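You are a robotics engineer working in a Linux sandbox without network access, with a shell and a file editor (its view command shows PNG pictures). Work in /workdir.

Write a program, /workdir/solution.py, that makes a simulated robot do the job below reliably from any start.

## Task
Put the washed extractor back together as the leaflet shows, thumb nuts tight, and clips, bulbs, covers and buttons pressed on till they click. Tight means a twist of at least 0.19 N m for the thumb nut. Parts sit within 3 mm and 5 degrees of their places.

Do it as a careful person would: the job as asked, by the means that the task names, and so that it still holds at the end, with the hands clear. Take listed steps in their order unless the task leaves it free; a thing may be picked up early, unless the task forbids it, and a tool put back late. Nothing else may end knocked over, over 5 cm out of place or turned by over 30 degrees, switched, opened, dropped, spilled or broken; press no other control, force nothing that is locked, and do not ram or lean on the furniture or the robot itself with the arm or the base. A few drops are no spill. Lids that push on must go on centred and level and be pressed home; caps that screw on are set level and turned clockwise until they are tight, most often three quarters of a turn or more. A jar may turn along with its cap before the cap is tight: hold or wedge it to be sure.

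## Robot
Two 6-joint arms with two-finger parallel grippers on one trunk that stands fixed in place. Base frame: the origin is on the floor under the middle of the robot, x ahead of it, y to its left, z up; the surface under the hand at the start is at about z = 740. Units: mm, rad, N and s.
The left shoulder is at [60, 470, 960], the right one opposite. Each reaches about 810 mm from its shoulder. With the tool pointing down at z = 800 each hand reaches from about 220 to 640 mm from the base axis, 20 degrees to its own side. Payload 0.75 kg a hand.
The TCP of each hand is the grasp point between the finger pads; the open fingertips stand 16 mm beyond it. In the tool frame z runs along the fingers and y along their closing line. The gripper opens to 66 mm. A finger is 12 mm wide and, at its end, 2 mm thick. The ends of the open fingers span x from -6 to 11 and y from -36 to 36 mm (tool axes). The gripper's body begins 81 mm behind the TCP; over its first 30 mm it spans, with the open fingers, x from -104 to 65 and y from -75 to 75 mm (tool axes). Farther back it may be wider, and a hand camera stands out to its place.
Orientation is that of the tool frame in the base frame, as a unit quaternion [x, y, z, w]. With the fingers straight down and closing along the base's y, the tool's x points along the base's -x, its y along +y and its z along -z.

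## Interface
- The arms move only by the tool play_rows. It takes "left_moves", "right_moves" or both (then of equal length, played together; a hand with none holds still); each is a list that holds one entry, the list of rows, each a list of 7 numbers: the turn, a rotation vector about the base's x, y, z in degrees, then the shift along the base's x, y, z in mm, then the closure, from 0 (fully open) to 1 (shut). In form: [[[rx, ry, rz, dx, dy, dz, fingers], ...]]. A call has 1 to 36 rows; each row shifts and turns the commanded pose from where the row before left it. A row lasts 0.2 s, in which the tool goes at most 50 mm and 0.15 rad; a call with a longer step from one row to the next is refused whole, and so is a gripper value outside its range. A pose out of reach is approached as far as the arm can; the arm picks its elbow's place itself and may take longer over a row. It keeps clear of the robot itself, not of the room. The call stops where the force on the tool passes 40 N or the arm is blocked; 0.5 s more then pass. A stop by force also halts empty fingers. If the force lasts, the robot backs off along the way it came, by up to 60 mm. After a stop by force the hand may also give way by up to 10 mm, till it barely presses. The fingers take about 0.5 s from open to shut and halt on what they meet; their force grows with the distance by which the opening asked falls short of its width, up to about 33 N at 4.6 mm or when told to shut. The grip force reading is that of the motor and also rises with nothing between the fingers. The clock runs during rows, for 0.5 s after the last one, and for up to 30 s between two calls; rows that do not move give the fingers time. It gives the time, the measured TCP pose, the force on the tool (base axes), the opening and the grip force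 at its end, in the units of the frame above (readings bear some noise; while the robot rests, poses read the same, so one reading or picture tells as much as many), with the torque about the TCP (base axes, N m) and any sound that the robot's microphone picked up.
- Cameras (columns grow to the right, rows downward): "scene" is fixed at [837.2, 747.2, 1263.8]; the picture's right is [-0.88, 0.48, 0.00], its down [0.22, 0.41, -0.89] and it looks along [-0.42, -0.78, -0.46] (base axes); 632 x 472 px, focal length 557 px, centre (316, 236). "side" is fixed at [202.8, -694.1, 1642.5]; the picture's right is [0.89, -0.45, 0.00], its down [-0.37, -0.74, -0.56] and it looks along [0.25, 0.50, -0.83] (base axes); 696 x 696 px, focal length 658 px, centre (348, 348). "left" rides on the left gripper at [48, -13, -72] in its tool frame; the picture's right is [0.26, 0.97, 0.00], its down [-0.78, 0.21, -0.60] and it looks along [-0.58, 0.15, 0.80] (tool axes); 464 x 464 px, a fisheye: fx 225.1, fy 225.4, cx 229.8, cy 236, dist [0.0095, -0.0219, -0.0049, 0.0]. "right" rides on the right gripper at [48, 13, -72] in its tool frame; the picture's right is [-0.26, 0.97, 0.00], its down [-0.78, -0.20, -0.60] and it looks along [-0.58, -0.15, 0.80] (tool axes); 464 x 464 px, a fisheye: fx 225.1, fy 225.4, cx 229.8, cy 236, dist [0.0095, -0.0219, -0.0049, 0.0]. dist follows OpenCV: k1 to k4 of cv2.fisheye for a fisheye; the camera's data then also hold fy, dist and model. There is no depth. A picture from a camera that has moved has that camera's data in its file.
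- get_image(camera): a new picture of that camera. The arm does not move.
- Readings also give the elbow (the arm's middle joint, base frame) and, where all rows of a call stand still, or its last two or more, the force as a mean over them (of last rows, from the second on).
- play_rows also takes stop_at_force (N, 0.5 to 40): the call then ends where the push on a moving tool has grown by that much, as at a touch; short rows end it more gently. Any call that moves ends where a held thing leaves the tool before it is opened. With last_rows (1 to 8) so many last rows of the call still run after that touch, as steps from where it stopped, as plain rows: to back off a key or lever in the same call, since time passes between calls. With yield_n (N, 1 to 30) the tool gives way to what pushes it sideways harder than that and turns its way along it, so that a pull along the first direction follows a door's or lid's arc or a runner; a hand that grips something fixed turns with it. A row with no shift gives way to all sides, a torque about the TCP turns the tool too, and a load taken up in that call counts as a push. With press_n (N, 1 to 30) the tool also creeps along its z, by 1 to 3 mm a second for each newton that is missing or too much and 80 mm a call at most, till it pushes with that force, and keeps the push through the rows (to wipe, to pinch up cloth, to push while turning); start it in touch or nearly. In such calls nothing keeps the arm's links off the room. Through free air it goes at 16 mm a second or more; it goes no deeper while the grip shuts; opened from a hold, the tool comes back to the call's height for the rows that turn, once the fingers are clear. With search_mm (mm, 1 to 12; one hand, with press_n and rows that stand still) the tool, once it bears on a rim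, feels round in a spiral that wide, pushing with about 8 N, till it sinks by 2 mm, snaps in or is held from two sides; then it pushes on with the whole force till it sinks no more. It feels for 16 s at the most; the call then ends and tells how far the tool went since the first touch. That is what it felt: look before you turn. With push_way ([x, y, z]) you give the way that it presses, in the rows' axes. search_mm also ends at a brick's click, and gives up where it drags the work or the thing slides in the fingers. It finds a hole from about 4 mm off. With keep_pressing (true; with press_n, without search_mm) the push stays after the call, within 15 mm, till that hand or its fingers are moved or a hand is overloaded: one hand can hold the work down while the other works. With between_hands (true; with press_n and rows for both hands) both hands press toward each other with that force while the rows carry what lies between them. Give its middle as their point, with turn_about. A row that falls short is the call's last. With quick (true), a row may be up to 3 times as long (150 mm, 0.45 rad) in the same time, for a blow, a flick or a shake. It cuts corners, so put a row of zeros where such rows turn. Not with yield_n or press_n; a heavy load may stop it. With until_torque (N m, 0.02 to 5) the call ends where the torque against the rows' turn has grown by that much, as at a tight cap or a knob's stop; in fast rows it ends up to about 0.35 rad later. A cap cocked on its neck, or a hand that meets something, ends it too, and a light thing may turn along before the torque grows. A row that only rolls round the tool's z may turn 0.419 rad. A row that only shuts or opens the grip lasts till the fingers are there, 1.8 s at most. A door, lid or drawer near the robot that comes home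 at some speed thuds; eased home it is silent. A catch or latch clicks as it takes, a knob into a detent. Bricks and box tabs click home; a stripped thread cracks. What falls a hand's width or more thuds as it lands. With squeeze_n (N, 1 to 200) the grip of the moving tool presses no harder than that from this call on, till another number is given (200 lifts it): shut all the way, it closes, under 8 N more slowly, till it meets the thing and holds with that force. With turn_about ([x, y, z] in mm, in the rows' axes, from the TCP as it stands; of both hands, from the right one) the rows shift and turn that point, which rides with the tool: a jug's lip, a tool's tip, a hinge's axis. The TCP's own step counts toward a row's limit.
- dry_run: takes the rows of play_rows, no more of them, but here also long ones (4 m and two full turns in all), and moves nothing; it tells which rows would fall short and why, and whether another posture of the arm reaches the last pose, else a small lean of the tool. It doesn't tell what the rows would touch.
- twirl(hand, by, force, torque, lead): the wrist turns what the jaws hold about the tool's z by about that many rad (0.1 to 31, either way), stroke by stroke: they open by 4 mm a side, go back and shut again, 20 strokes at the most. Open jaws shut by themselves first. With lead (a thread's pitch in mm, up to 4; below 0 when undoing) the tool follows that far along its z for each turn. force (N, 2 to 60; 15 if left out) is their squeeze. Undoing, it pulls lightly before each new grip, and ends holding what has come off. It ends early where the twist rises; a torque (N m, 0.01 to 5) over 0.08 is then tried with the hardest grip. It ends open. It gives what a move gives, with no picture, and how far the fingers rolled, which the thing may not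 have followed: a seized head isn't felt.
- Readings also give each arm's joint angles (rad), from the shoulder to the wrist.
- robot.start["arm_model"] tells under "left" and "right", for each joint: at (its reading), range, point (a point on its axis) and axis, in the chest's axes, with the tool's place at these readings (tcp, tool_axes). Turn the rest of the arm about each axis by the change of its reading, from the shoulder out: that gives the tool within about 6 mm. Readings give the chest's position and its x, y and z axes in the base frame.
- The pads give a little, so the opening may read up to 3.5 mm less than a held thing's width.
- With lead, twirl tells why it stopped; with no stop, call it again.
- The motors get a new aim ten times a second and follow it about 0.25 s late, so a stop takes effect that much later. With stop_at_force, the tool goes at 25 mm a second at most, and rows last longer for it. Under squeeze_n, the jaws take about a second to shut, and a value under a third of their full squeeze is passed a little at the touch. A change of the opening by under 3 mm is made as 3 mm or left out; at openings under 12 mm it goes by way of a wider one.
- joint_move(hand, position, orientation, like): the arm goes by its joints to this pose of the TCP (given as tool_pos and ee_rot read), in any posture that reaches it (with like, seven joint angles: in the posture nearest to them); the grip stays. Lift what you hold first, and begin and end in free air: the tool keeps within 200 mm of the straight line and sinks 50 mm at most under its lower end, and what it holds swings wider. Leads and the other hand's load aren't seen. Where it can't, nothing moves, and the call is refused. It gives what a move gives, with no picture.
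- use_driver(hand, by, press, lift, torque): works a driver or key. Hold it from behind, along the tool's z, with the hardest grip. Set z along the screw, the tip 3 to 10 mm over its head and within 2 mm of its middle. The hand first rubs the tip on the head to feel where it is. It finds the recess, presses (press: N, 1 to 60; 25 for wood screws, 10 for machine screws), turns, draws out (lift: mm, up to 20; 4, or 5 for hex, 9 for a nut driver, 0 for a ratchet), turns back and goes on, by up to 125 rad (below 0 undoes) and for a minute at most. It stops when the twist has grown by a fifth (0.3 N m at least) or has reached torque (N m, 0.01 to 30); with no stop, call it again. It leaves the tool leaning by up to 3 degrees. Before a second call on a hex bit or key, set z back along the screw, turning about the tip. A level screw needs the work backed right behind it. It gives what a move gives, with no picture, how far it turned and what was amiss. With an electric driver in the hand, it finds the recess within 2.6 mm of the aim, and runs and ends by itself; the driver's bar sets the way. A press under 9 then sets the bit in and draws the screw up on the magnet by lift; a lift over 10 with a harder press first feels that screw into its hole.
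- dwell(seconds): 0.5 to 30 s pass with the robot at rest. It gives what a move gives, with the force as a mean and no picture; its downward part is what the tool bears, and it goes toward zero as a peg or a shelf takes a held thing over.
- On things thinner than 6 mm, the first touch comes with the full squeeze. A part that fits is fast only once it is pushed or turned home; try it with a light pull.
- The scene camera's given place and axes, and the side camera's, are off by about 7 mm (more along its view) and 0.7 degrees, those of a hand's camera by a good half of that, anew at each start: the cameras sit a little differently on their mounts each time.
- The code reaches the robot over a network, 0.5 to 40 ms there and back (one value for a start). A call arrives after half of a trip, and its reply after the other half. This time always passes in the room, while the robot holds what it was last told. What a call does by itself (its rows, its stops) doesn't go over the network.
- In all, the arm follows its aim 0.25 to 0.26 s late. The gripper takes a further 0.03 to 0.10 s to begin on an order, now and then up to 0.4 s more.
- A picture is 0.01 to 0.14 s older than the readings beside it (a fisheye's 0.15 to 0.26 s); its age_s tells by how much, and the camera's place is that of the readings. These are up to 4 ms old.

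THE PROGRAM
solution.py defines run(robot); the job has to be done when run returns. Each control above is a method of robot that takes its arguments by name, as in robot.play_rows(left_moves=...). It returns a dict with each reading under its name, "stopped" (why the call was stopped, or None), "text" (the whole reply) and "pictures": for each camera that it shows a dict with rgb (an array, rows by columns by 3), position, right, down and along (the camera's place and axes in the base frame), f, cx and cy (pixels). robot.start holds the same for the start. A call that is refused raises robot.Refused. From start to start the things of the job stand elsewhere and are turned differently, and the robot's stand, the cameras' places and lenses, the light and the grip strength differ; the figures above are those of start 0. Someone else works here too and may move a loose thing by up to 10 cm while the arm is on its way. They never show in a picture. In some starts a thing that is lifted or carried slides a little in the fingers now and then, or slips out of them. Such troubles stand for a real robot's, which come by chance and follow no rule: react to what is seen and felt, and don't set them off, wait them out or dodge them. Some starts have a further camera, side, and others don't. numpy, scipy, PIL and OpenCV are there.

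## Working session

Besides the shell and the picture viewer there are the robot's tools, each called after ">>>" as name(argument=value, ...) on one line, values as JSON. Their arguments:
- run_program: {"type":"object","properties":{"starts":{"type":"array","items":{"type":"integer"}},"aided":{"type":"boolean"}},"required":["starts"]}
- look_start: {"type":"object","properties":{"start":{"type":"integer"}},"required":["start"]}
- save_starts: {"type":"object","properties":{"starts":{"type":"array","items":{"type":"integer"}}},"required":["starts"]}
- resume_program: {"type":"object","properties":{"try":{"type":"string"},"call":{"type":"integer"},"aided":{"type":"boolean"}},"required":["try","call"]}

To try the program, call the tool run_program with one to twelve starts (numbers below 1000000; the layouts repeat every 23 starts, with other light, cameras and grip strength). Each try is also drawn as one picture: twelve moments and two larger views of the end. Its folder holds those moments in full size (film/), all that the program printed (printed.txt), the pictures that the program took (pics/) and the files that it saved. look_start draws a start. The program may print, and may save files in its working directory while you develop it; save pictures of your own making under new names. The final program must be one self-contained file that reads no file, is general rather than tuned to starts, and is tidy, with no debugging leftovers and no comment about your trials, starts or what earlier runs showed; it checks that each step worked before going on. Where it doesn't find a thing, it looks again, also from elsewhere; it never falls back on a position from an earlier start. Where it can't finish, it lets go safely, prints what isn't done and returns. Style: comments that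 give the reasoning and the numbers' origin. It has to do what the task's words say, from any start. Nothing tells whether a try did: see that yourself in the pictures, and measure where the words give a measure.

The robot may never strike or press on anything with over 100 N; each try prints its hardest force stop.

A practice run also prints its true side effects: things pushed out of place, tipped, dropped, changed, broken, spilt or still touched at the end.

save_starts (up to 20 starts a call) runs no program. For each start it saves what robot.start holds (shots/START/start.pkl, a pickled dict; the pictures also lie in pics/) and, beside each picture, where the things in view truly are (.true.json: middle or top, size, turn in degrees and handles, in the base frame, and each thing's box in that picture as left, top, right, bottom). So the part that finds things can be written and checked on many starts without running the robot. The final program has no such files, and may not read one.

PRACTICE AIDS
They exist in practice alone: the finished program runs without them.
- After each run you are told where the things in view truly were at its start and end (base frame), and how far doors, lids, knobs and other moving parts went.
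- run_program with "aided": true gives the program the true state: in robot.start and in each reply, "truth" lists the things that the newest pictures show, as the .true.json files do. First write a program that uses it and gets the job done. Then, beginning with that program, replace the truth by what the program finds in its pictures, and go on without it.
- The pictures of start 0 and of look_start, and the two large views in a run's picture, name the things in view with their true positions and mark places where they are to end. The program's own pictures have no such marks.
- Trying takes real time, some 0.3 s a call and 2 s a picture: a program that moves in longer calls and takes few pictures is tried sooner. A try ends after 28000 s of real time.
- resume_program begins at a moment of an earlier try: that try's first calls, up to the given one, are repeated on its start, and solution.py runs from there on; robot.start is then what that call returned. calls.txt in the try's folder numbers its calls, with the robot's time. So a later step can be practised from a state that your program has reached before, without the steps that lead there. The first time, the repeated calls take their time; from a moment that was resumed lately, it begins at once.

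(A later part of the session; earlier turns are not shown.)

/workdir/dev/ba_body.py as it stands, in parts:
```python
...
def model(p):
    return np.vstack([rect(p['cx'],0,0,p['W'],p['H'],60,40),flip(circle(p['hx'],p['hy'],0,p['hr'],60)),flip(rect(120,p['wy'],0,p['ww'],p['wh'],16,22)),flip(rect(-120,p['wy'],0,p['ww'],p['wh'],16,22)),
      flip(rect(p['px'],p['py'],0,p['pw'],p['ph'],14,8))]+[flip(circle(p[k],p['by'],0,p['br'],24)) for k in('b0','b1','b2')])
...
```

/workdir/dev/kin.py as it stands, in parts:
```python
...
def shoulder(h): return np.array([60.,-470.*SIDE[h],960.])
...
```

View /workdir/v/a.png

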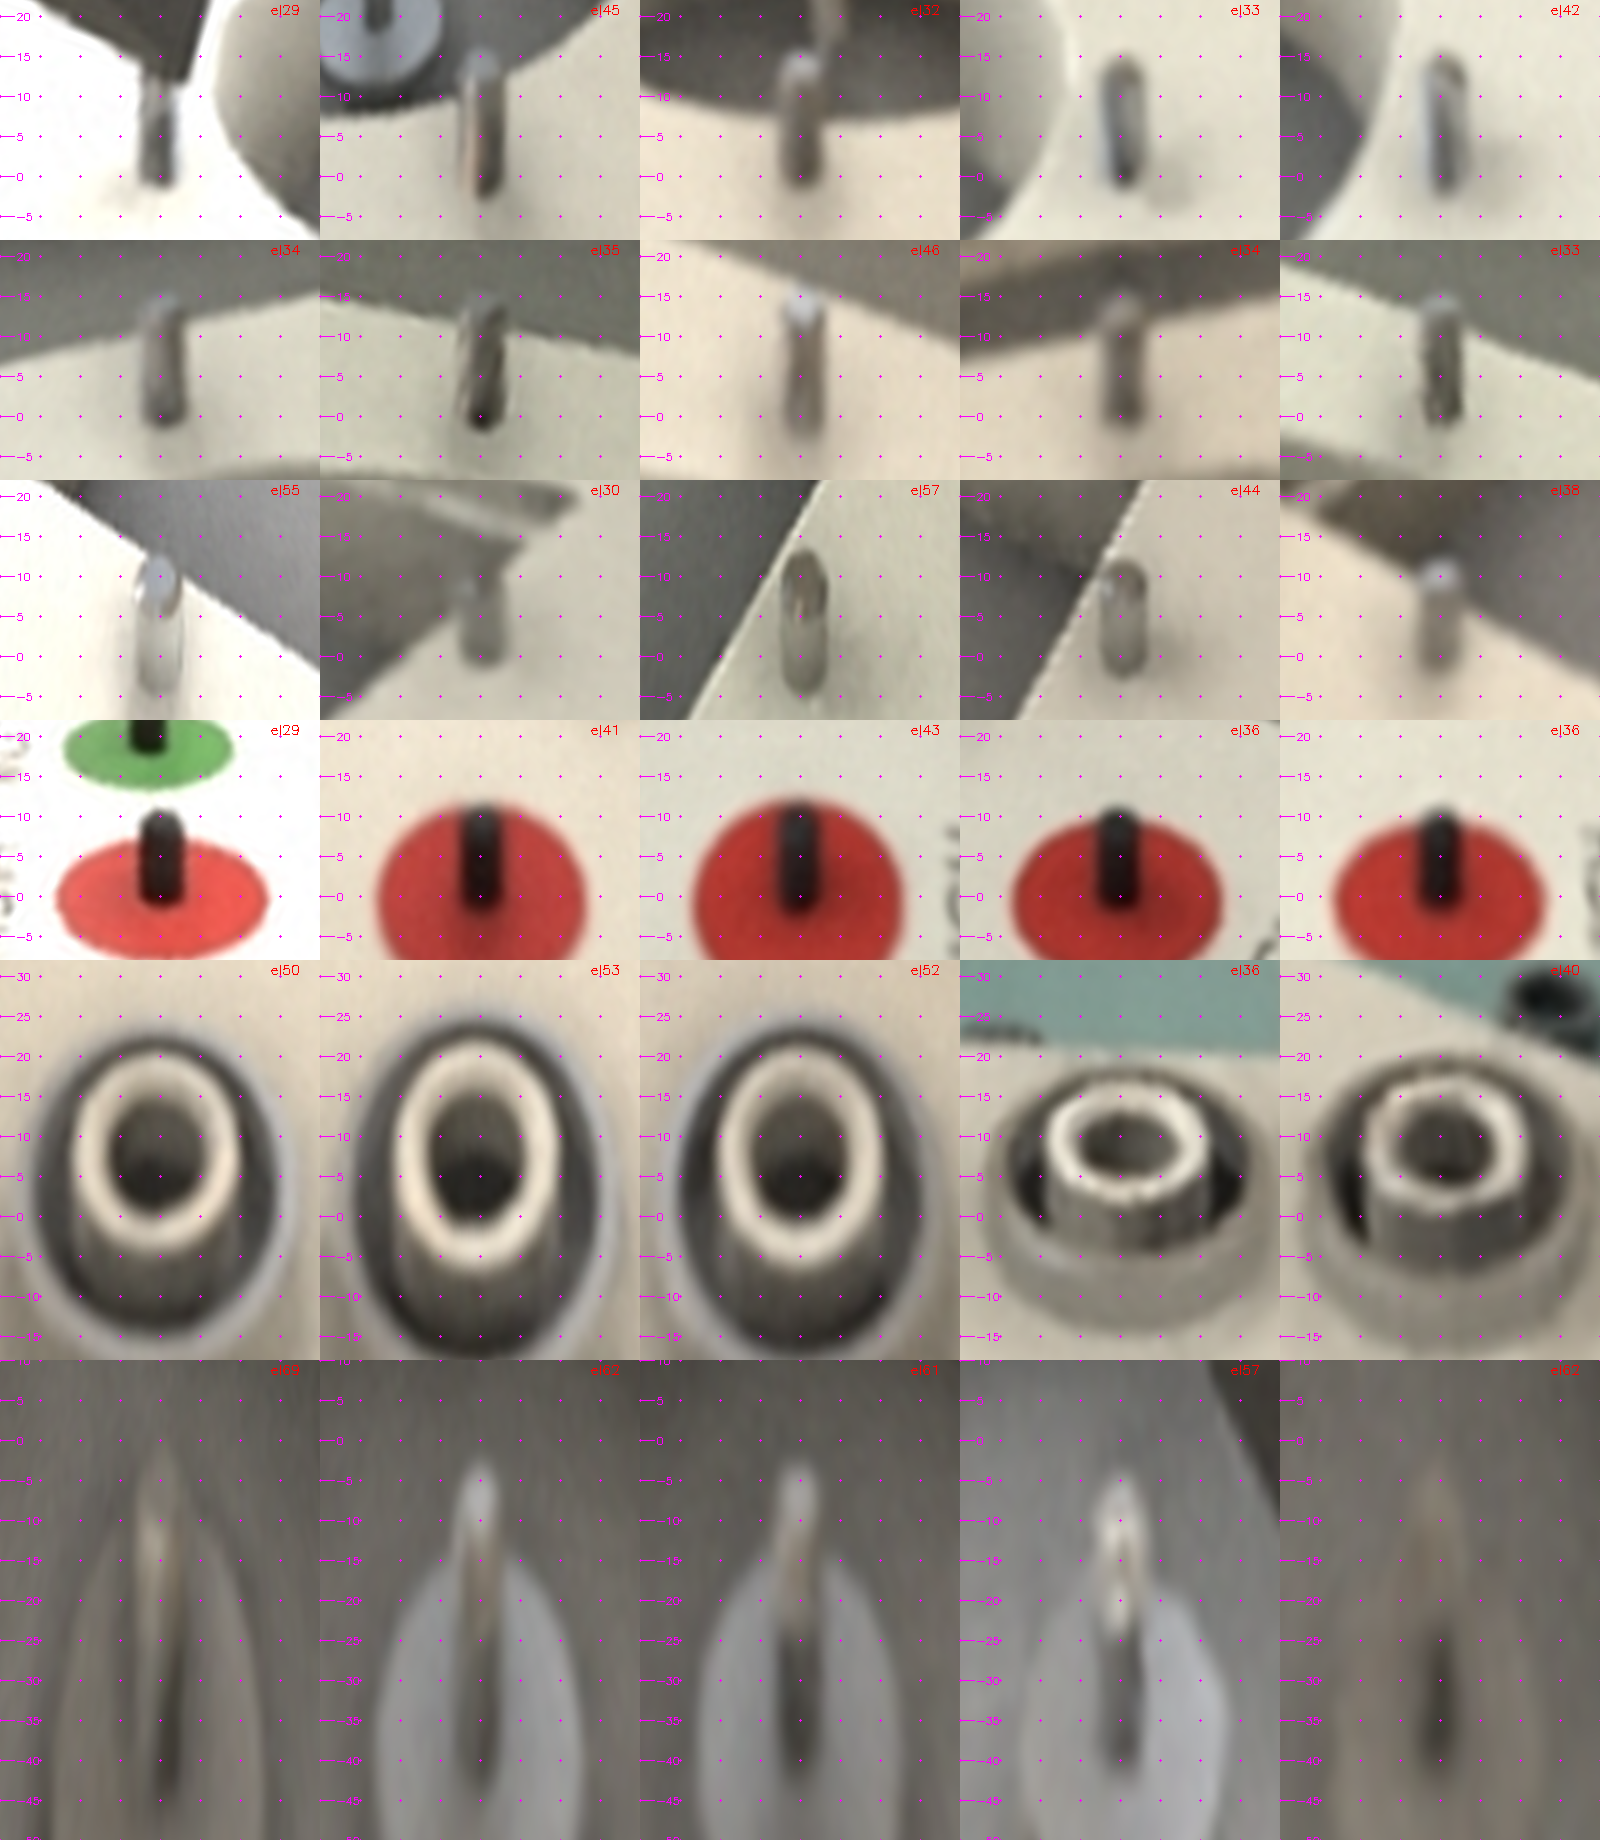

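```bash
cd /workdir
mkdir -p src; cat > src/10_geometry.py <<'E'
import cv2
import numpy as np
from scipy.spatial.transform import Rotation

# ----------------------------------------------------------------------------------------------
# Poses (4 x 4, mm) and the arm's kinematics
# ----------------------------------------------------------------------------------------------

DEG = np.pi / 180
UP = np.array([0.0, 0.0, 1.0])


def rot_x(a):
    c, s = np.cos(a), np.sin(a)
    return np.array([[1, 0, 0], [0, c, -s], [0, s, c]])


def rot_y(a):
    c, s = np.cos(a), np.sin(a)
    return np.array([[c, 0, s], [0, 1, 0], [-s, 0, c]])


def rot_z(a):
    c, s = np.cos(a), np.sin(a)
    return np.array([[c, -s, 0], [s, c, 0], [0, 0, 1]])


def to_rotvec(R):
    return Rotation.from_matrix(R).as_rotvec()


def from_rotvec(v):
    return cv2.Rodrigues(np.array(v, float))[0]


def pose(R=None, p=(0, 0, 0)):
    T = np.eye(4)
    T[:3, 3] = p
    if R is not None:
        T[:3, :3] = R
    return T


def inverse(T):
    return pose(T[:3, :3].T, -T[:3, :3].T @ T[:3, 3])


def apply(T, points):
    return np.asarray(points, float) @ T[:3, :3].T + T[:3, 3]


def shifted(T, d):
    return pose(T[:3, :3], T[:3, 3] + d)


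def raised(T, height):
    return shifted(T, height * UP)


def turned(T, R, about):
    """T after the base-frame rotation R about a point."""
    return pose(R @ T[:3, :3], about + R @ (T[:3, 3] - about))


def small(x):
    """The pose of a shift and a rotation vector."""
    return pose(from_rotvec(x[3:]), x[:3])


def gap(A, B):
    """Shift and rotation vector from A to B, in A's own axes."""
    D = inverse(A) @ B
    return np.r_[D[:3, 3], to_rotvec(D[:3, :3])]


def norm(v):
    return float(np.linalg.norm(v))


def wrap(a, period=2 * np.pi):
    return (a + period / 2) % period - period / 2


def yaw_of(T):
    return np.arctan2(T[1, 0], T[0, 0])


def lean_of(T):
    return np.arccos(np.clip(T[2, 2], -1, 1))


def tool_axes(heading, tilt):
    """Closing line level; the fingers point down and, by tilt, toward the heading."""
    return rot_z(heading) @ rot_y(np.pi - tilt)


def heading_of(T):
    return np.arctan2(-T[0, 1], T[1, 1])


class Kinematics:
    """Waist, shoulder, elbow and a roll-pitch-roll wrist; all sizes from the robot's arm_model."""

    def __init__(self, model, chest):
        real = [0, 1, 3, 4, 5, 6]  # the third of the seven listed joints does not move
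        points, at = np.array(model["point"]) + chest, np.array(model["at"])
        self.limits = np.array(model["range"])[real]
        self.shoulder = points[1]
        self.sense = np.sign(model["axis"][0][2])  # one arm is the mirror image of the other
        upper = points[3] - points[1]
        self.upper, self.fore = norm(upper), norm(points[5] - points[3])
        self.hand = norm(model["tcp"] + chest - points[5])
        out = rot_z(self.sense * at[0])[:, 0]
        self.bend = np.arctan2(upper @ out, upper[2]) - at[1]  # the upper arm is cranked

    def links(self, q):
        """The tool's pose, the joints' axes and a point on each."""
        s = self.sense
        waist = rot_z(s * q[0])
        elbow = self.shoulder + waist @ rot_y(q[1] + self.bend)[:, 2] * self.upper
        fore = waist @ rot_y(q[1] + q[2])
        wrist = elbow + fore[:, 2] * self.fore
        rolled = fore @ rot_z(s * q[3])
        R = rolled @ rot_y(q[4]) @ rot_z(s * q[5])
        axes = [s * UP, waist[:, 1], waist[:, 1], s * fore[:, 2], rolled[:, 1], s * R[:, 2]]
        points = [self.shoulder, self.shoulder, elbow, wrist, wrist, wrist]
        return pose(R, wrist + R[:, 2] * self.hand), np.array(axes), np.array(points)

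    def forward(self, q):
        return self.links(q)[0]

    def jacobian(self, q, point):
        _, axes, points = self.links(q)
        return np.vstack([np.cross(axes, point - points).T, axes.T])

    def wrist(self, T):
        return T[:3, 3] - T[:3, 2] * self.hand - self.shoulder

    def bearing(self, p):
        return np.arctan2(p[1] - self.shoulder[1], p[0] - self.shoulder[0])

    def solve(self, T):
        """Joint angles with the elbow up; a pose too far away gives the stretched arm."""
        w, a, b, s = self.wrist(T), self.upper, self.fore, self.sense
        bearing = np.arctan2(w[1], w[0])
        elbow = np.arccos(np.clip((w @ w - a * a - b * b) / (2 * a * b), -1, 1))
        lift = np.arctan2(np.hypot(w[0], w[1]), w[2]) - np.arctan2(b * np.sin(elbow), a + b * np.cos(elbow))
        M = (rot_z(bearing) @ rot_y(lift + elbow)).T @ T[:3, :3]
        return np.array([s * bearing, lift - self.bend, elbow + self.bend, s * np.arctan2(M[1, 2], M[0, 2]),
                         np.arccos(np.clip(M[2, 2], -1, 1)), s * np.arctan2(M[2, 1], -M[2, 0])])

    def straight(self, A, B, step=25.0):
        """Poses along a line from A to B, without A."""
        d, w = B[:3, 3] - A[:3, 3], to_rotvec(B[:3, :3] @ A[:3, :3].T)
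        n = int(max(norm(d) / step, norm(w) / 0.1)) + 1
        return [pose(from_rotvec(w * t) @ A[:3, :3], A[:3, 3] + d * t) for t in np.arange(1, n + 1) / n]

    def swing(self, A, B):
        """Poses from A to B, without A, with the wrist going round the shoulder. Such a way stays
        in reach, keeps a held part level and never winds the last joint past its end."""
        ends, tilts = [], []
        for T in (A, B):
            w = self.wrist(T)
            bearing = np.arctan2(w[1], w[0])
            ends.append(np.array([np.hypot(w[0], w[1]), w[2], bearing, wrap(heading_of(T) - bearing)]))
            tilts.append(rot_z(-heading_of(T)) @ T[:3, :3])
        change, tip = ends[1] - ends[0], to_rotvec(tilts[1] @ tilts[0].T)
        turn = np.hypot(change[2] + change[3], norm(tip))
        length = norm([change[0], change[1], change[2] * max(ends[0][0], ends[1][0])]) + self.hand * norm(tip)
        n, out = int(max(length / 35, turn / 0.12)) + 1, []
        for t in np.arange(1, n + 1) / n:
            r, z, bearing, roll = ends[0] + t * change
            R = rot_z(bearing + roll) @ from_rotvec(tip * t) @ tilts[0]
            out.append(pose(R, self.shoulder + [r * np.cos(bearing), r * np.sin(bearing), z] + R[:, 2] * self.hand))
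        return out

E
cat > src/40_arm.py <<'E'

# ----------------------------------------------------------------------------------------------
# One arm: readings, calibration and motion
# ----------------------------------------------------------------------------------------------

FULL_OPENING = 66.0
# Half the angle by which each joint's command can move before friction lets the joint follow.
DEAD_BAND = np.array([0.32, 1.0, 0.38, 0.17, 0.15, 0.3]) * DEG


class Arm:
    def __init__(self, robot, name):
        self.robot, self.name = robot, name
        start = robot.start
        self.kin = Kinematics(start["arm_model"][name], np.array(start["chest position"]).round())
        self.offsets = np.zeros(6)  # true joint angles less the read ones
        self.slack = np.zeros(6)  # where in its dead band each joint's command stands
        self.closure = 0.0
        self.read(start)
        self.given_mount = inverse(self.kin.forward(self.q)) @ Picture(start["pictures"][name]).given
        self.mount = self.given_mount.copy()  # the camera's true pose in the tool frame

    def read(self, reply):
        name = self.name
        self.q = self.kin.solve(pose(Rotation.from_quat(reply[name + "_ee_rot"]).as_matrix(), reply[name + "_tool_pos"]))
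        self.width = reply[name + "_width"]
        self.force = np.array(reply[name + "_wrist_force"])
        self.reply = reply

    @property
    def pose(self):
        return self.kin.forward(self.q + self.offsets)

    def joints_for(self, T):
        return self.kin.solve(T) - self.offsets

    def look(self):
        picture = Picture(self.robot.get_image(camera=self.name)["pictures"][self.name])
        self.q = picture.q = self.kin.solve(picture.given @ inverse(self.given_mount))
        picture.tool, picture.width = self.pose, self.width
        picture.pose = picture.tool @ self.mount
        return picture

    def play(self, rows, **options):
        self.read(self.robot.play_rows(**{self.name + "_moves": [rows]}, **options))
        return self.reply

    def still(self, count):
        return [[0, 0, 0, 0, 0, 0, self.closure]] * count

    def follow(self, path, rest=1, **options):
        """Take the tool through true poses. Each joint's command runs ahead of the joint by its
        dead band, so that the joint turns round when the path does."""
        q, slack, rows = self.q, self.slack, []
        command = self.kin.forward(q + slack)
        for T in path:
            goal = self.joints_for(T)
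            slack = np.where(np.abs(goal - q) > 0.03 * DEG, np.sign(goal - q) * DEAD_BAND, slack)
            q, target = goal, self.kin.forward(goal + slack)
            shift, turn = target[:3, 3] - command[:3, 3], to_rotvec(target[:3, :3] @ command[:3, :3].T)
            n = int(max(norm(shift) / 49, norm(turn) / 0.148)) + 1
            rows += [[*(turn / DEG / n).tolist(), *(shift / n).tolist(), self.closure]] * n
            command = target
        rows += self.still(rest)
        for first in range(0, len(rows), 36):
            if self.play(rows[first:first + 36], **options)["stopped"]:
                break
        self.slack = np.clip(slack + (q - self.q) * (len(path) < 4), -DEAD_BAND, DEAD_BAND)
        return self.reply

    def line(self, T, step=25.0, **options):
        return self.follow(self.kin.straight(self.pose, T, step), **options)

    def swing(self, T, **options):
        return self.follow(self.kin.swing(self.pose, T), **options)

    def grip(self, opening, rest=3, **options):
        self.closure = float(np.clip(1 - opening / FULL_OPENING, 0, 1))
        return self.play(self.still(rest), **options)

E
cat > src/20_picture.py <<'E'

# ----------------------------------------------------------------------------------------------
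# Pictures
# ----------------------------------------------------------------------------------------------

class Picture:
    """A hand camera's fisheye picture. Points are given in the camera's frame."""

    def __init__(self, data):
        self.rgb = np.asarray(data["rgb"], np.float32)
        self.focal = np.array([data["f"], data.get("fy", data["f"])])
        self.centre = np.array([data["cx"], data["cy"]])
        self.dist = np.array(data["dist"])
        axes = np.array([data["right"], data["down"], data["along"]]).T
        self.given = pose(Rotation.from_matrix(axes).as_matrix(), data["position"])

    def _stretch(self, angle):
        a, k = np.minimum(angle * angle, 1.7), self.dist
        return 1 + a * (k[0] + a * (k[1] + a * (k[2] + a * k[3])))

    def project(self, P):
        r = np.hypot(P[..., 0], P[..., 1]) + 1e-9
        angle = np.arctan2(r, P[..., 2])
        return P[..., :2] * (angle * self._stretch(angle) / r)[..., None] * self.focal + self.centre

    def ray(self, uv):
        x = (np.asarray(uv, float) - self.centre) / self.focal
        angle = r = np.hypot(x[..., 0], x[..., 1]) + 1e-9
        for _ in range(6):
            angle = r / self._stretch(angle)
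        return np.concatenate([x * (np.sin(angle) / r)[..., None], np.cos(angle)[..., None]], -1)

E
cat > dev/rec.py <<'E'
import pickle,time,numpy as np
class Rec:
    """logging proxy: replies (without pixels) go to log.pkl, one pickle per call"""
    def __init__(s,robot,echo=False):
        s.r=robot; s.start=robot.start; s.Refused=robot.Refused; s.f=open('log.pkl','wb'); s.n=0; s.echo=echo; s.truth=robot.start.get('truth'); s.t=0; s.tag=''
        pickle.dump(('start',{},robot.start,''),s.f)
    def __getattr__(s,name):
        def call(**kw):
            r=getattr(s.r,name)(**kw); s.n+=1; s.t=r.get('time_s',s.t)
            if r.get('truth'): s.truth=r['truth']
            pickle.dump((name,kw,{k:v for k,v in r.items() if k!='truth'},s.tag),s.f); s.f.flush()
            if name!='get_image':
                ex=[l for l in r['text'].split('\n') if not l.startswith(('time_s','left_','right_','chest','left joints','right joints'))]
                if ex and s.echo: print(f'   [{s.n} {name} t={s.t}]',' | '.join(ex))
            return r
        return call
def load(d):
    f=open(f'/workdir/runs/{d}/log.pkl','rb'); o=[]
    while True:
        try: o.append(pickle.load(f))
        except EOFError: return o
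E
cat > tools/build.sh <<'E'
#!/bin/bash
cd /workdir; cat src/*.py > dev/main.py; python3 -c "import sys; sys.path.insert(0,'dev'); import main"
E
chmod +x tools/build.sh; tools/build.sh
cat > solution.py <<'E'
import os; os.environ['OPENBLAS_NUM_THREADS']='1'
import sys; sys.path.insert(0,'/workdir/dev')
from main import *
from rec import Rec
np.set_printoptions(suppress=True,precision=2,linewidth=200)
def run(robot):
    robot=Rec(robot,True); L,R=Arm(robot,'left'),Arm(robot,'right'); tr=robot.truth
    c=np.array([t for t in tr if t['name'].startswith('counter')][0]['centre'])
    def P(p,h=0,t=0): return pose(tool_axes(h*DEG,t*DEG),p)
    rng=np.random.default_rng(1)
    L.swing(P([300,450,1000])); R.swing(P([300,-450,1000]))
    for a in(R,L):
        s=a.kin.sense; k=0
        while k<8:
            p=np.array([rng.uniform(330,c[0]+30),c[1]+rng.uniform(-150,150),rng.uniform(870,940)])
            T=pose(tool_axes(a.kin.bearing(p)+rng.uniform(-1,1),rng.uniform(0,.6)),p); q=a.kin.solve(T)
            if q[2]<.55 or abs(q[3])>1.2: continue
            robot.tag='cal'; a.swing(T); a.look(); k+=1
        a.swing(P([c[0]-40,c[1]-s*60,860],s*30,10))
        for w in(66,55,44,33,25,20,12,6,0,66):
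            robot.tag='finger'; a.grip(w,4); a.look(); print(w,a.width,a.reply[a.name+'_grip_force'])
        for hd,ti in((0,0),(90,0),(0,45),(90,45),(-90,45)):
            robot.tag='side'; a.swing(P([400,-s*150,880],s*hd,ti)); robot.get_image(camera='side'); robot.get_image(camera='scene')
        for r,ti in((300,0),(450,0),(560,0),(680,35)):
            b=s*.7; T=pose(tool_axes(b,ti*DEG),a.kin.shoulder+[r*np.cos(b),r*np.sin(b),-100]); robot.tag='big'; a.swing(T)
            e=[]
            for k in range(10):
                robot.tag='fine'
                if k%2==0 and k: T=shifted(T,rng.normal(0,2,3))
                a.line(T); e.append((a.pose[:3,3]-T[:3,3]).round(1).tolist())
            print(a.name,r,e)
        seen=set()
        for t in tr:
            p=np.array(t['centre'])
            if t['name'] in seen or t['name'].startswith('counter') or p[1]*s>-100 or norm((p-a.kin.shoulder)[:2])>600 or p[0]>650: continue
            seen.add(t['name']); b=a.kin.bearing(p)
            a.swing(pose(tool_axes(b,0),[p[0],p[1],880]))
            for hd,ti,z in((0,0,815),(.8,35,825),(-.8,35,825)):
                robot.tag='part:'+t['name']; a.swing(pose(tool_axes(b+hd,ti*DEG),[p[0],p[1],z]),rest=2); a.look()
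            a.swing(pose(tool_axes(b,0),[p[0],p[1],890]))
        a.swing(P([300,-s*450,1000]))
E
```

```text
(no output)
```

>>> run_program(starts=[10,3], aided=true)

```text
start 10: the program ran to its end; ended at 344 s after 300 calls; force stops 0; side effects: none; picture: runs/005_start10/film.png
truly, at the start (base frame, mm): countertop extractor middle [519.0, -36.0, 773.0], turned -90.0 degrees; fan impeller middle [402.0, 350.0, 758.0], turned -90.0 degrees; fan guard middle [438.0, -450.0, 754.0], turned -89.0 degrees; charcoal filter middle [620.0, 350.0, 755.0], turned -90.0 degrees; grease filter middle [620.0, 235.0, 755.0], turned -90.0 degrees; charcoal filter middle [618.0, -334.0, 755.0], turned -89.0 degrees; grease filter middle [621.0, -449.0, 755.0], turned -89.0 degrees; grease cup middle [512.0, 360.0, 760.0], turned -90.0 degrees; thumb nut middle [520.0, 260.0, 751.0], turned -90.0 degrees; thumb nut middle [456.0, -355.0, 751.0], turned 100.0 degrees; thumb nut middle [405.0, -324.0, 751.0], turned -32.0 degrees; filter clip middle [520.0, 202.0, 753.0], turned -90.0 degrees; plug-in bulb middle [426.0, 229.0, 752.0], turned -70.0 degrees; lamp cover middle [548.0, 496.0, 757.0], turned -73.0 degrees; filter clip middle [518.0, -308.0, 753.0], turned -89.0 degrees; plug-in bulb middle [362.0, -326.0, 752.0], turned 125.0 degrees
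truly, at the end (base frame, mm): countertop extractor middle [519.0, -36.0, 773.0], turned -90.0 degrees; fan impeller middle [402.0, 350.0, 758.0], turned -90.0 degrees; fan guard middle [423.0, -424.0, 754.0], turned -93.0 degrees; charcoal filter middle [620.0, 350.0, 755.0], turned -90.0 degrees; grease filter middle [620.0, 235.0, 755.0], turned -90.0 degrees; charcoal filter middle [618.0, -334.0, 755.0], turned -89.0 degrees; grease filter middle [621.0, -449.0, 755.0], turned -89.0 degrees; grease cup middle [512.0, 360.0, 760.0], turned -90.0 degrees; thumb nut middle [520.0, 260.0, 751.0], turned -90.0 degrees; thumb nut middle [456.0, -355.0, 751.0], turned 100.0 degrees; thumb nut middle [405.0, -324.0, 751.0], turned -32.0 degrees; filter clip middle [520.0, 202.0, 753.0], turned -90.0 degrees; plug-in bulb middle [426.0, 229.0, 752.0], turned -70.0 degrees; lamp cover middle [548.0, 496.0, 757.0], turned -73.0 degrees; filter clip middle [518.0, -308.0, 753.0], turned -89.0 degrees; plug-in bulb middle [358.0, -329.0, 752.0], turned -145.0 degrees
mm and 0.052 rad)
   [138 play_rows t=155.4] right hand out of reach, approached as far as the arm can: row 7 (row 7: joint 4 at its end (1 is at the shoulder); short by 6.0 mm and 0.07 rad)
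   [139 play_rows t=156.5] right hand out of reach, approached as far as the arm can: row 3 (row 3: joint 4 at its end (1 is at the shoulder); short by 35.0 mm and 0.105 rad)
   [140 play_rows t=157.6] right hand out of reach, approached as far as the arm can: row 3 (row 3: joint 4 at its end (1 is at the shoulder); short by 20.0 mm and 0.07 rad)
   [142 play_rows t=158.3] right hand out of reach, approached as far as the arm can: row 1 (row 1: joint 4, 6 at its end (1 is at the shoulder); short by 7.0 mm and 0.052 rad)
   [146 play_rows t=162.9] right hand out of reach, approached as far as the arm can: row 8 (row 8: joint 4 at its end (1 is at the shoulder); short by 7.0 mm and 0.07 rad)
   [147 play_rows t=164.2] right hand out of reach, approached as far as the arm can: row 4 (row 4: joint 4 at its end (1 is at the shoulder); short by 20.0 mm and 0.052 rad)
66 66.1 0.1
55 55.1 0.1
44 44.1 0.0
33 33.1 0.0
25 24.9 0.1
20 20.0 0.1
12 11.9 0.0
6 6.1 0.0
0 0.0 23.3
66 66.1 0.2
   [194 play_rows t=212.9] left hand out of reach, approached as far as the arm can: row 8 (row 8: the arm can't take that pose from this posture; short by 3.0 mm and 0.105 rad)
   [197 play_rows t=213.8] left hand out of reach, approached as far as the arm can: row 1 (row 1: the arm can't take that pose from this posture; short by 13.0 mm and 0.087 rad)
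left 300 [[-1.1, 1.1, -6.6], [0.7, 0.8, -1.8], [1.4, -0.9, 0.1], [-0.3, 0.2, 0.9], [-0.2, 1.4, -4.3], [-0.2, 0.8, 0.9], [0.8, -0.4, 1.0], [-1.1, -0.6, -4.3], [-1.0, -2.1, 0.7], [-1.4, -2.1, 0.6]]
left 450 [[3.5, -2.2, 2.9], [3.7, -2.8, 4.4], [-0.5, 3.0, -4.1], [-1.5, -0.8, 0.4], [-0.0, -0.9, -4.1], [-0.2, 0.0, 0.2], [-2.4, -1.4, 0.1], [-0.0, -0.7, -3.6], [-0.3, -0.1, 0.2], [0.1, -0.1, 0.6]]
left 560 [[4.3, -1.4, 8.3], [0.2, -1.0, -1.6], [-0.6, 0.8, -4.1], [-0.6, -0.1, -3.9], [2.1, -0.7, 2.7], [-1.1, 2.3, -3.8], [0.6, 1.2, -1.3], [0.6, -0.6, 3.3], [-3.0, 2.8, -2.0], [-0.3, -0.2, 0.5]]
left 680 [[-0.7, -0.7, 2.2], [0.2, 0.2, 2.3], [-1.0, 1.3, -2.9], [1.0, -0.5, 0.3], [1.4, -2.0, 0.6], [-0.8, 0.7, 0.1], [0.4, 0.4, 1.9], [-2.3, 0.0, -2.2], [-0.7, -0.8, 0.1], [3.3, -0.1, 1.8]]
   [249 play_rows t=267.4] left hand out of reach, approached as far as the arm can: row 8 (row 8: the arm can't take that pose from this posture; short by 1.0 mm and 0.122 rad)

start 3: the program ran to its end; ended at 320 s after 300 calls; force stops 0; side effects: none; picture: runs/005_start3/film.png
truly, at the start (base frame, mm): countertop extractor middle [465.0, -79.0, 773.0], turned -90.0 degrees; fan impeller middle [352.0, 300.0, 758.0], turned -90.0 degrees; fan guard middle [387.0, -457.0, 754.0], turned -90.0 degrees; charcoal filter middle [570.0, 300.0, 755.0], turned -90.0 degrees; grease filter middle [570.0, 185.0, 755.0], turned -90.0 degrees; charcoal filter middle [569.0, -344.0, 755.0], turned -90.0 degrees; grease filter middle [570.0, -459.0, 755.0], turned -90.0 degrees; grease cup middle [462.0, 310.0, 760.0], turned -90.0 degrees; thumb nut middle [470.0, 210.0, 751.0], turned -90.0 degrees; thumb nut middle [470.0, -369.0, 751.0], turned -90.0 degrees; thumb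 nut middle [314.0, -375.0, 751.0], turned -90.0 degrees; filter clip middle [470.0, 152.0, 753.0], turned -90.0 degrees; plug-in bulb middle [680.0, 366.0, 748.0], turned 22.0 degrees; lamp cover middle [474.0, 404.0, 757.0], turned 99.0 degrees; filter clip middle [294.0, -182.0, 749.0], turned 146.0 degrees; plug-in bulb middle [263.0, -395.0, 748.0], turned 96.0 degrees
truly, at the end (base frame, mm): countertop extractor middle [465.0, -79.0, 773.0], turned -90.0 degrees; fan impeller middle [352.0, 300.0, 758.0], turned -90.0 degrees; fan guard middle [387.0, -457.0, 754.0], turned -90.0 degrees; charcoal filter middle [570.0, 300.0, 755.0], turned -90.0 degrees; grease filter middle [570.0, 185.0, 755.0], turned -90.0 degrees; charcoal filter middle [569.0, -344.0, 755.0], turned -90.0 degrees; grease filter middle [570.0, -459.0, 755.0], turned -90.0 degrees; grease cup middle [462.0, 310.0, 760.0], turned -90.0 degrees; thumb nut middle [470.0, 210.0, 751.0], turned -90.0 degrees; thumb nut middle [471.0, -309.0, 751.0], turned -86.0 degrees; thumb nut middle [314.0, -375.0, 751.0], turned -90.0 degrees; filter clip middle [470.0, 152.0, 753.0], turned -90.0 degrees; plug-in bulb middle [680.0, 366.0, 748.0], turned 22.0 degrees; lamp cover middle [474.0, 404.0, 757.0], turned 99.0 degrees; filter clip middle [294.0, -182.0, 749.0], turned 146.0 degrees; plug-in bulb middle [263.0, -395.0, 748.0], turned 96.0 degrees
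 4, 6 at its end (1 is at the shoulder); short by 5.0 mm and 0.07 rad)
   [275 play_rows t=294.8] left hand out of reach, approached as far as the arm can: row 7 (row 7: joint 4 at its end (1 is at the shoulder); short by 6.0 mm and 0.07 rad)
   [276 play_rows t=296.0] left hand out of reach, approached as far as the arm can: row 3 (row 3: joint 4 at its end (1 is at the shoulder); short by 20.0 mm and 0.07 rad)
   [277 play_rows t=297.1] left hand out of reach, approached as far as the arm can: row 3 (row 3: joint 4 at its end (1 is at the shoulder); short by 18.0 mm and 0.07 rad)
   [279 play_rows t=298.1] left hand out of reach, approached as far as the arm can: row 2 (row 2: joint 4, 6 at its end (1 is at the shoulder); short by 14.0 mm and 0.105 rad)
   [283 play_rows t=302.9] left hand out of reach, approached as far as the arm can: row 7 (row 7: joint 4 at its end (1 is at the shoulder); short by 5.0 mm and 0.07 rad)
   [284 play_rows t=303.8] left hand out of reach, approached as far as the arm can: row 2 (row 2: joint 4 at its end (1 is at the shoulder); short by 16.0 mm and 0.087 rad)
   [285 play_rows t=304.8] left hand out of reach, approached as far as the arm can: row 2 (row 2: joint 4 at its end (1 is at the shoulder); short by 19.0 mm and 0.07 rad)
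   [287 play_rows t=305.8] left hand out of reach, approached as far as the arm can: row 2 (row 2: joint 4 at its end (1 is at the shoulder); short by 14.0 mm and 0.122 rad)
   [291 play_rows t=310.4] left hand out of reach, approached as far as the arm can: row 7 (row 7: joint 4 at its end (1 is at the shoulder); short by 6.0 mm and 0.07 rad)
   [292 play_rows t=311.5] left hand out of reach, approached as far as the arm can: row 3 (row 3: joint 4 at its end (1 is at the shoulder); short by 9.0 mm and 0.052 rad)
   [293 play_rows t=312.7] left hand out of reach, approached as far as the arm can: row 3 (row 3: joint 4 at its end (1 is at the shoulder); short by 19.0 mm and 0.07 rad)
   [295 play_rows t=313.6] left hand out of reach, approached as far as the arm can: row 2 (row 2: joint 4, 6 at its end (1 is at the shoulder); short by 5.0 mm and 0.122 rad)
   [299 play_rows t=318.6] left hand out of reach, approached as far as the arm can: row 8 (row 8: joint 4 at its end (1 is at the shoulder); short by 15.0 mm and 0.14 rad)
   [300 play_rows t=319.7] left hand out of reach, approached as far as the arm can: row 3 (row 3: joint 4 at its end (1 is at the shoulder); short by 10.0 mm and 0.052 rad)
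```

```bash
cd /workdir
cat > /tmp/f.py <<'E'
import sys; sys.path.insert(0,'/workdir/dev')
from main import *
import rec
np.set_printoptions(suppress=True,precision=2,linewidth=220,sign=' ')
class R0: pass
for run in('005_start10',):
    L=rec.load(run); r0=R0(); r0.start=L[0][2]; A={h:Arm(r0,h) for h in('left','right')}
    k=0
    for n,(name,kw,r,tag) in enumerate(L):
        if name!='play_rows': continue
        h='left' if 'left_moves' in kw else 'right'; a=A[h]; q0=a.q.copy(); a.read(r)
        if 'out of reach' in r['text'] and k<6: k+=1; print(n,tag,np.degrees(joints:=np.array(r[h+'_joint angles'])).round(),a.pose[:3,3])
        if tag=='fine' and h=='left' or tag=='big' and h=='left':
            rows=np.array(kw[h+'_moves'][0]); J=a.kin.jacobian(q0,a.kin.forward(q0)[:3,3])
            d=np.linalg.solve(J,np.r_[rows[:,3:6].sum(0),rows[:,:3].sum(0)*DEG])/DEG
            print(tag,np.c_[d,(a.q-q0)/DEG].round(2).tolist() if tag=='fine' else (a.q/DEG).round())
E
python3 /tmp/f.py | sed 's/, /,/g'
```

```text
49 side [ 44.  21.   0. 111. -26.   4.  27.] [ 441.9 -109.6  875.7]
106 part:fan guard [   7.   12.    0.  113.  175.  -47. -162.] [ 451.8 -431.5  868.7]
107 part:fan guard [  11.   24.    0.   93.  175.  -57. -167.] [ 517.6 -394.4  875.5]
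108 part:charcoal filter [  14.   37.    0.   77.  175.  -63. -171.] [ 563.1 -364.6  842.5]
110 part:charcoal filter [  13.   37.    0.   77.  175.  -60. -175.] [ 573.9 -367.1  840.6]
114 part:charcoal filter [  17.   48.    0.   52.  175.  -71. -162.] [ 628.6 -311.1  865. ]
big [ 40.   0. 128.  -0.  50.  -0.]
fine [[1.13,0.55],[4.49,3.87],[0.65,0.59],[0.4,0.26],[-1.74,-1.84],[0.99,1.01]]
fine [[-0.64,-0.36],[-2.07,-0.75],[-0.71,-0.22],[0.19,0.36],[0.38,0.39],[-0.68,-0.7]]
fine [[0.01,0.05],[-1.61,-1.56],[1.34,0.57],[-0.35,-0.31],[0.59,0.35],[-0.25,-0.26]]
fine [[-0.28,-0.18],[-0.07,-0.3],[0.11,0.18],[0.35,0.44],[0.28,0.36],[-0.01,-0.2]]
fine [[0.79,0.07],[1.81,0.97],[0.56,0.38],[-0.35,-0.21],[-0.67,-0.44],[0.75,0.31]]
fine [[0.21,0.2],[-2.01,-1.11],[0.11,0.12],[-0.06,-0.22],[-0.03,0.19],[0.02,-0.02]]
fine [[0.4,0.32],[-0.3,-0.13],[-1.34,-0.79],[0.37,0.23],[0.98,0.73],[0.42,0.17]]
fine [[0.08,0.3],[1.99,1.0],[0.77,0.03],[-0.36,-0.05],[-0.29,-0.16],[0.28,0.58]]
fine [[0.32,0.8],[-2.32,-1.21],[0.3,0.07],[-0.03,-0.51],[0.43,0.44],[0.01,0.76]]
fine [[-0.68,-0.19],[-0.03,-0.05],[0.2,0.08],[0.46,0.47],[-0.31,-0.05],[-0.73,-0.64]]
big [40. 27. 93.  0. 61. -0.]
fine [[0.87,0.3],[-2.89,-0.48],[-1.16,-2.41],[-0.4,-0.45],[0.86,1.46],[0.75,0.62]]
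fine [[-0.63,-0.19],[-0.29,-0.37],[1.12,0.31],[0.37,0.6],[-0.6,-0.5],[-0.59,-0.58]]
fine [[0.79,-0.02],[1.92,0.4],[1.14,1.4],[-0.36,-0.12],[-0.34,-0.42],[0.75,-0.11]]
fine [[0.29,0.6],[-2.04,-0.27],[-0.71,-0.52],[-0.07,-0.37],[0.29,0.55],[0.35,1.03]]
fine [[-0.39,-0.03],[2.25,0.9],[-0.32,-0.36],[0.34,0.41],[-0.46,-0.55],[-0.42,-0.12]]
fine [[-0.03,0.01],[-2.01,-0.62],[0.8,0.12],[-0.35,-0.22],[0.28,0.32],[-0.29,-0.46]]
fine [[0.69,0.42],[-0.03,-0.1],[0.07,0.17],[0.35,0.0],[-0.27,-0.07],[0.68,0.42]]
fine [[-0.64,-0.4],[2.0,0.64],[-0.75,-0.3],[0.08,0.34],[-0.13,-0.21],[-0.61,-0.45]]
fine [[-0.09,-0.05],[-2.19,-0.74],[1.24,0.56],[-0.34,-0.21],[-0.29,-0.0],[0.51,0.17]]
fine [[-0.02,0.04],[-0.01,-0.23],[0.07,0.31],[-0.05,-0.18],[-0.17,-0.51],[0.03,0.27]]
big [ 40.  49.  53.   0.  79.   0.]
fine [[-0.27,-0.41],[-2.26,0.09],[-0.96,-3.19],[-0.42,-0.14],[0.75,2.05],[-0.22,-0.6]]
fine [[0.64,0.25],[-0.27,-0.25],[2.12,2.39],[0.34,-0.03],[-1.27,-1.88],[0.6,0.37]]
fine [[0.01,-0.02],[2.24,0.9],[-1.02,-1.02],[0.11,0.15],[0.65,1.16],[0.12,0.57]]
fine [[0.03,0.01],[-2.04,-0.03],[0.83,0.02],[-0.02,0.17],[-0.55,-0.17],[-0.6,-0.89]]
fine [[0.16,0.01],[-1.28,-1.3],[2.12,1.62],[-0.3,-0.14],[-1.38,-1.36],[0.67,0.54]]
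fine [[0.1,0.06],[1.95,0.17],[0.48,0.95],[-0.08,-0.23],[0.28,-0.06],[-0.0,-0.05]]
fine [[0.08,-0.05],[-2.51,-0.61],[0.81,0.52],[0.35,0.17],[-0.51,-0.45],[0.07,-0.08]]
fine [[0.14,0.1],[-0.0,-0.56],[-0.72,0.16],[0.01,0.13],[0.29,-0.26],[0.16,0.22]]
fine [[0.41,0.43],[2.44,0.47],[-1.49,-0.0],[-0.36,-0.22],[1.09,0.6],[0.38,0.22]]
fine [[-0.02,0.07],[0.62,0.86],[-1.55,-2.13],[0.34,-0.04],[0.53,1.15],[0.1,0.18]]
big [40. 54. 50.  0. 41. -0.]
fine [[-0.14,-0.03],[-3.22,-1.48],[2.15,1.53],[-0.01,-0.15],[-0.21,-0.31],[0.73,0.55]]
fine [[-0.12,-0.09],[1.98,-0.06],[-0.72,0.15],[0.17,-0.08],[0.28,-0.21],[-0.61,0.18]]
fine [[0.8,0.09],[0.86,0.82],[-1.65,-1.11],[0.08,0.3],[1.12,0.9],[-0.35,-0.64]]
fine [[0.07,0.01],[0.08,0.57],[-0.62,-1.74],[-0.35,-0.01],[0.27,1.17],[0.61,0.01]]
fine [[0.33,0.4],[-1.92,-0.04],[0.93,0.26],[-0.42,-0.56],[-0.79,-0.91],[0.65,0.77]]
fine [[-0.64,-0.16],[-0.35,-0.7],[0.64,1.31],[0.34,0.57],[0.29,-0.23],[-0.6,-0.58]]
fine [[0.63,0.06],[2.05,0.11],[-0.22,0.16],[-0.45,-0.58],[-0.52,-0.51],[0.59,0.49]]
fine [[0.03,0.16],[0.3,0.16],[-0.32,0.28],[0.33,0.07],[0.31,0.13],[0.0,0.32]]
fine [[-0.79,-0.22],[1.35,1.7],[-2.34,-3.2],[0.21,0.35],[0.7,1.63],[-0.83,-0.64]]
fine [[-0.05,-0.29],[-2.01,0.1],[0.77,-0.23],[-0.35,0.15],[-0.86,-0.65],[0.6,-0.23]]
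fine [[-10.56,-20.77],[-84.29,-46.58],[147.41,64.91],[-1.09,-0.5],[-28.25,15.59],[13.01,0.75]]
```

```bash
cd /workdir
cat > solution.py <<'E'
import os; os.environ['OPENBLAS_NUM_THREADS']='1'
import sys; sys.path.insert(0,'/workdir/dev')
from main import *
from rec import Rec
import pickle
def run(robot):
    robot=Rec(robot,True); a=Arm(robot,'right'); k=a.kin; cmd=[k.forward(a.q)]; out=[]
    def go(q,n=1,rest=1,tag=''):
        T=k.forward(q); d=T[:3,3]-cmd[0][:3,3]; w=to_rotvec(T[:3,:3]@cmd[0][:3,:3].T)
        a.play([[*(w/DEG/n).tolist(),*(d/n).tolist(),0]]*n+a.still(rest)); cmd[0]=T
        out.append((tag,q.copy(),a.q.copy(),np.delete(a.reply['right_joint angles'],2),a.reply['right_tool_pos'],a.reply.get('right_mean force'),a.reply['time_s']))
    for r in(400,560):
        q=k.solve(pose(tool_axes(.7,0),k.shoulder+[r*np.cos(.7),r*np.sin(.7),-90]))
        go(q,12,1,'big')
        for i in range(3): go(q,1,4,'rest')
        for j,st in((0,.2),(1,.5),(2,.25),(4,.15)):
            for sg in [1]*5+[-1]*8+[1]*3:
                q=q.copy(); q[j]+=sg*st*DEG; go(q,1,1,f'j{j}')
        for i in range(2): go(q,1,4,'rest')
    pickle.dump(out,open('out.pkl','wb'))
E
```

```text
(no output)
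```

>>> run_program(starts=[26])

```text
start 26: the program ran to its end; ended at 138 s after 140 calls; force stops 0; side effects: none; picture: runs/006_start26/film.png
truly, at the start (base frame, mm): countertop extractor middle [465.0, -79.0, 773.0], turned -90.0 degrees; fan impeller middle [352.0, 300.0, 758.0], turned -90.0 degrees; fan guard middle [387.0, -457.0, 754.0], turned -90.0 degrees; charcoal filter middle [570.0, 300.0, 755.0], turned -90.0 degrees; grease filter middle [570.0, 185.0, 755.0], turned -90.0 degrees; charcoal filter middle [569.0, -344.0, 755.0], turned -90.0 degrees; grease filter middle [570.0, -459.0, 755.0], turned -90.0 degrees; grease cup middle [462.0, 310.0, 760.0], turned -90.0 degrees; thumb nut middle [470.0, 210.0, 751.0], turned -90.0 degrees; thumb nut middle [470.0, -369.0, 751.0], turned -90.0 degrees; thumb nut middle [314.0, -375.0, 751.0], turned -90.0 degrees; filter clip middle [470.0, 152.0, 753.0], turned -90.0 degrees; plug-in bulb middle [680.0, 366.0, 748.0], turned 22.0 degrees; lamp cover middle [474.0, 404.0, 757.0], turned 99.0 degrees; filter clip middle [294.0, -182.0, 749.0], turned 146.0 degrees; plug-in bulb middle [263.0, -395.0, 748.0], turned 96.0 degrees
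truly, at the end (base frame, mm): countertop extractor middle [465.0, -79.0, 773.0], turned -90.0 degrees; fan impeller middle [352.0, 300.0, 758.0], turned -90.0 degrees; fan guard middle [387.0, -457.0, 754.0], turned -90.0 degrees; charcoal filter middle [570.0, 300.0, 755.0], turned -90.0 degrees; grease filter middle [570.0, 185.0, 755.0], turned -90.0 degrees; charcoal filter middle [569.0, -344.0, 755.0], turned -90.0 degrees; grease filter middle [570.0, -459.0, 755.0], turned -90.0 degrees; grease cup middle [462.0, 310.0, 760.0], turned -90.0 degrees; thumb nut middle [470.0, 210.0, 751.0], turned -90.0 degrees; thumb nut middle [470.0, -369.0, 751.0], turned -90.0 degrees; thumb nut middle [314.0, -375.0, 751.0], turned -90.0 degrees; filter clip middle [470.0, 152.0, 753.0], turned -90.0 degrees; plug-in bulb middle [680.0, 366.0, 748.0], turned 22.0 degrees; lamp cover middle [474.0, 404.0, 757.0], turned 99.0 degrees; filter clip middle [294.0, -182.0, 749.0], turned 146.0 degrees; plug-in bulb middle [263.0, -395.0, 748.0], turned 96.0 degrees
```

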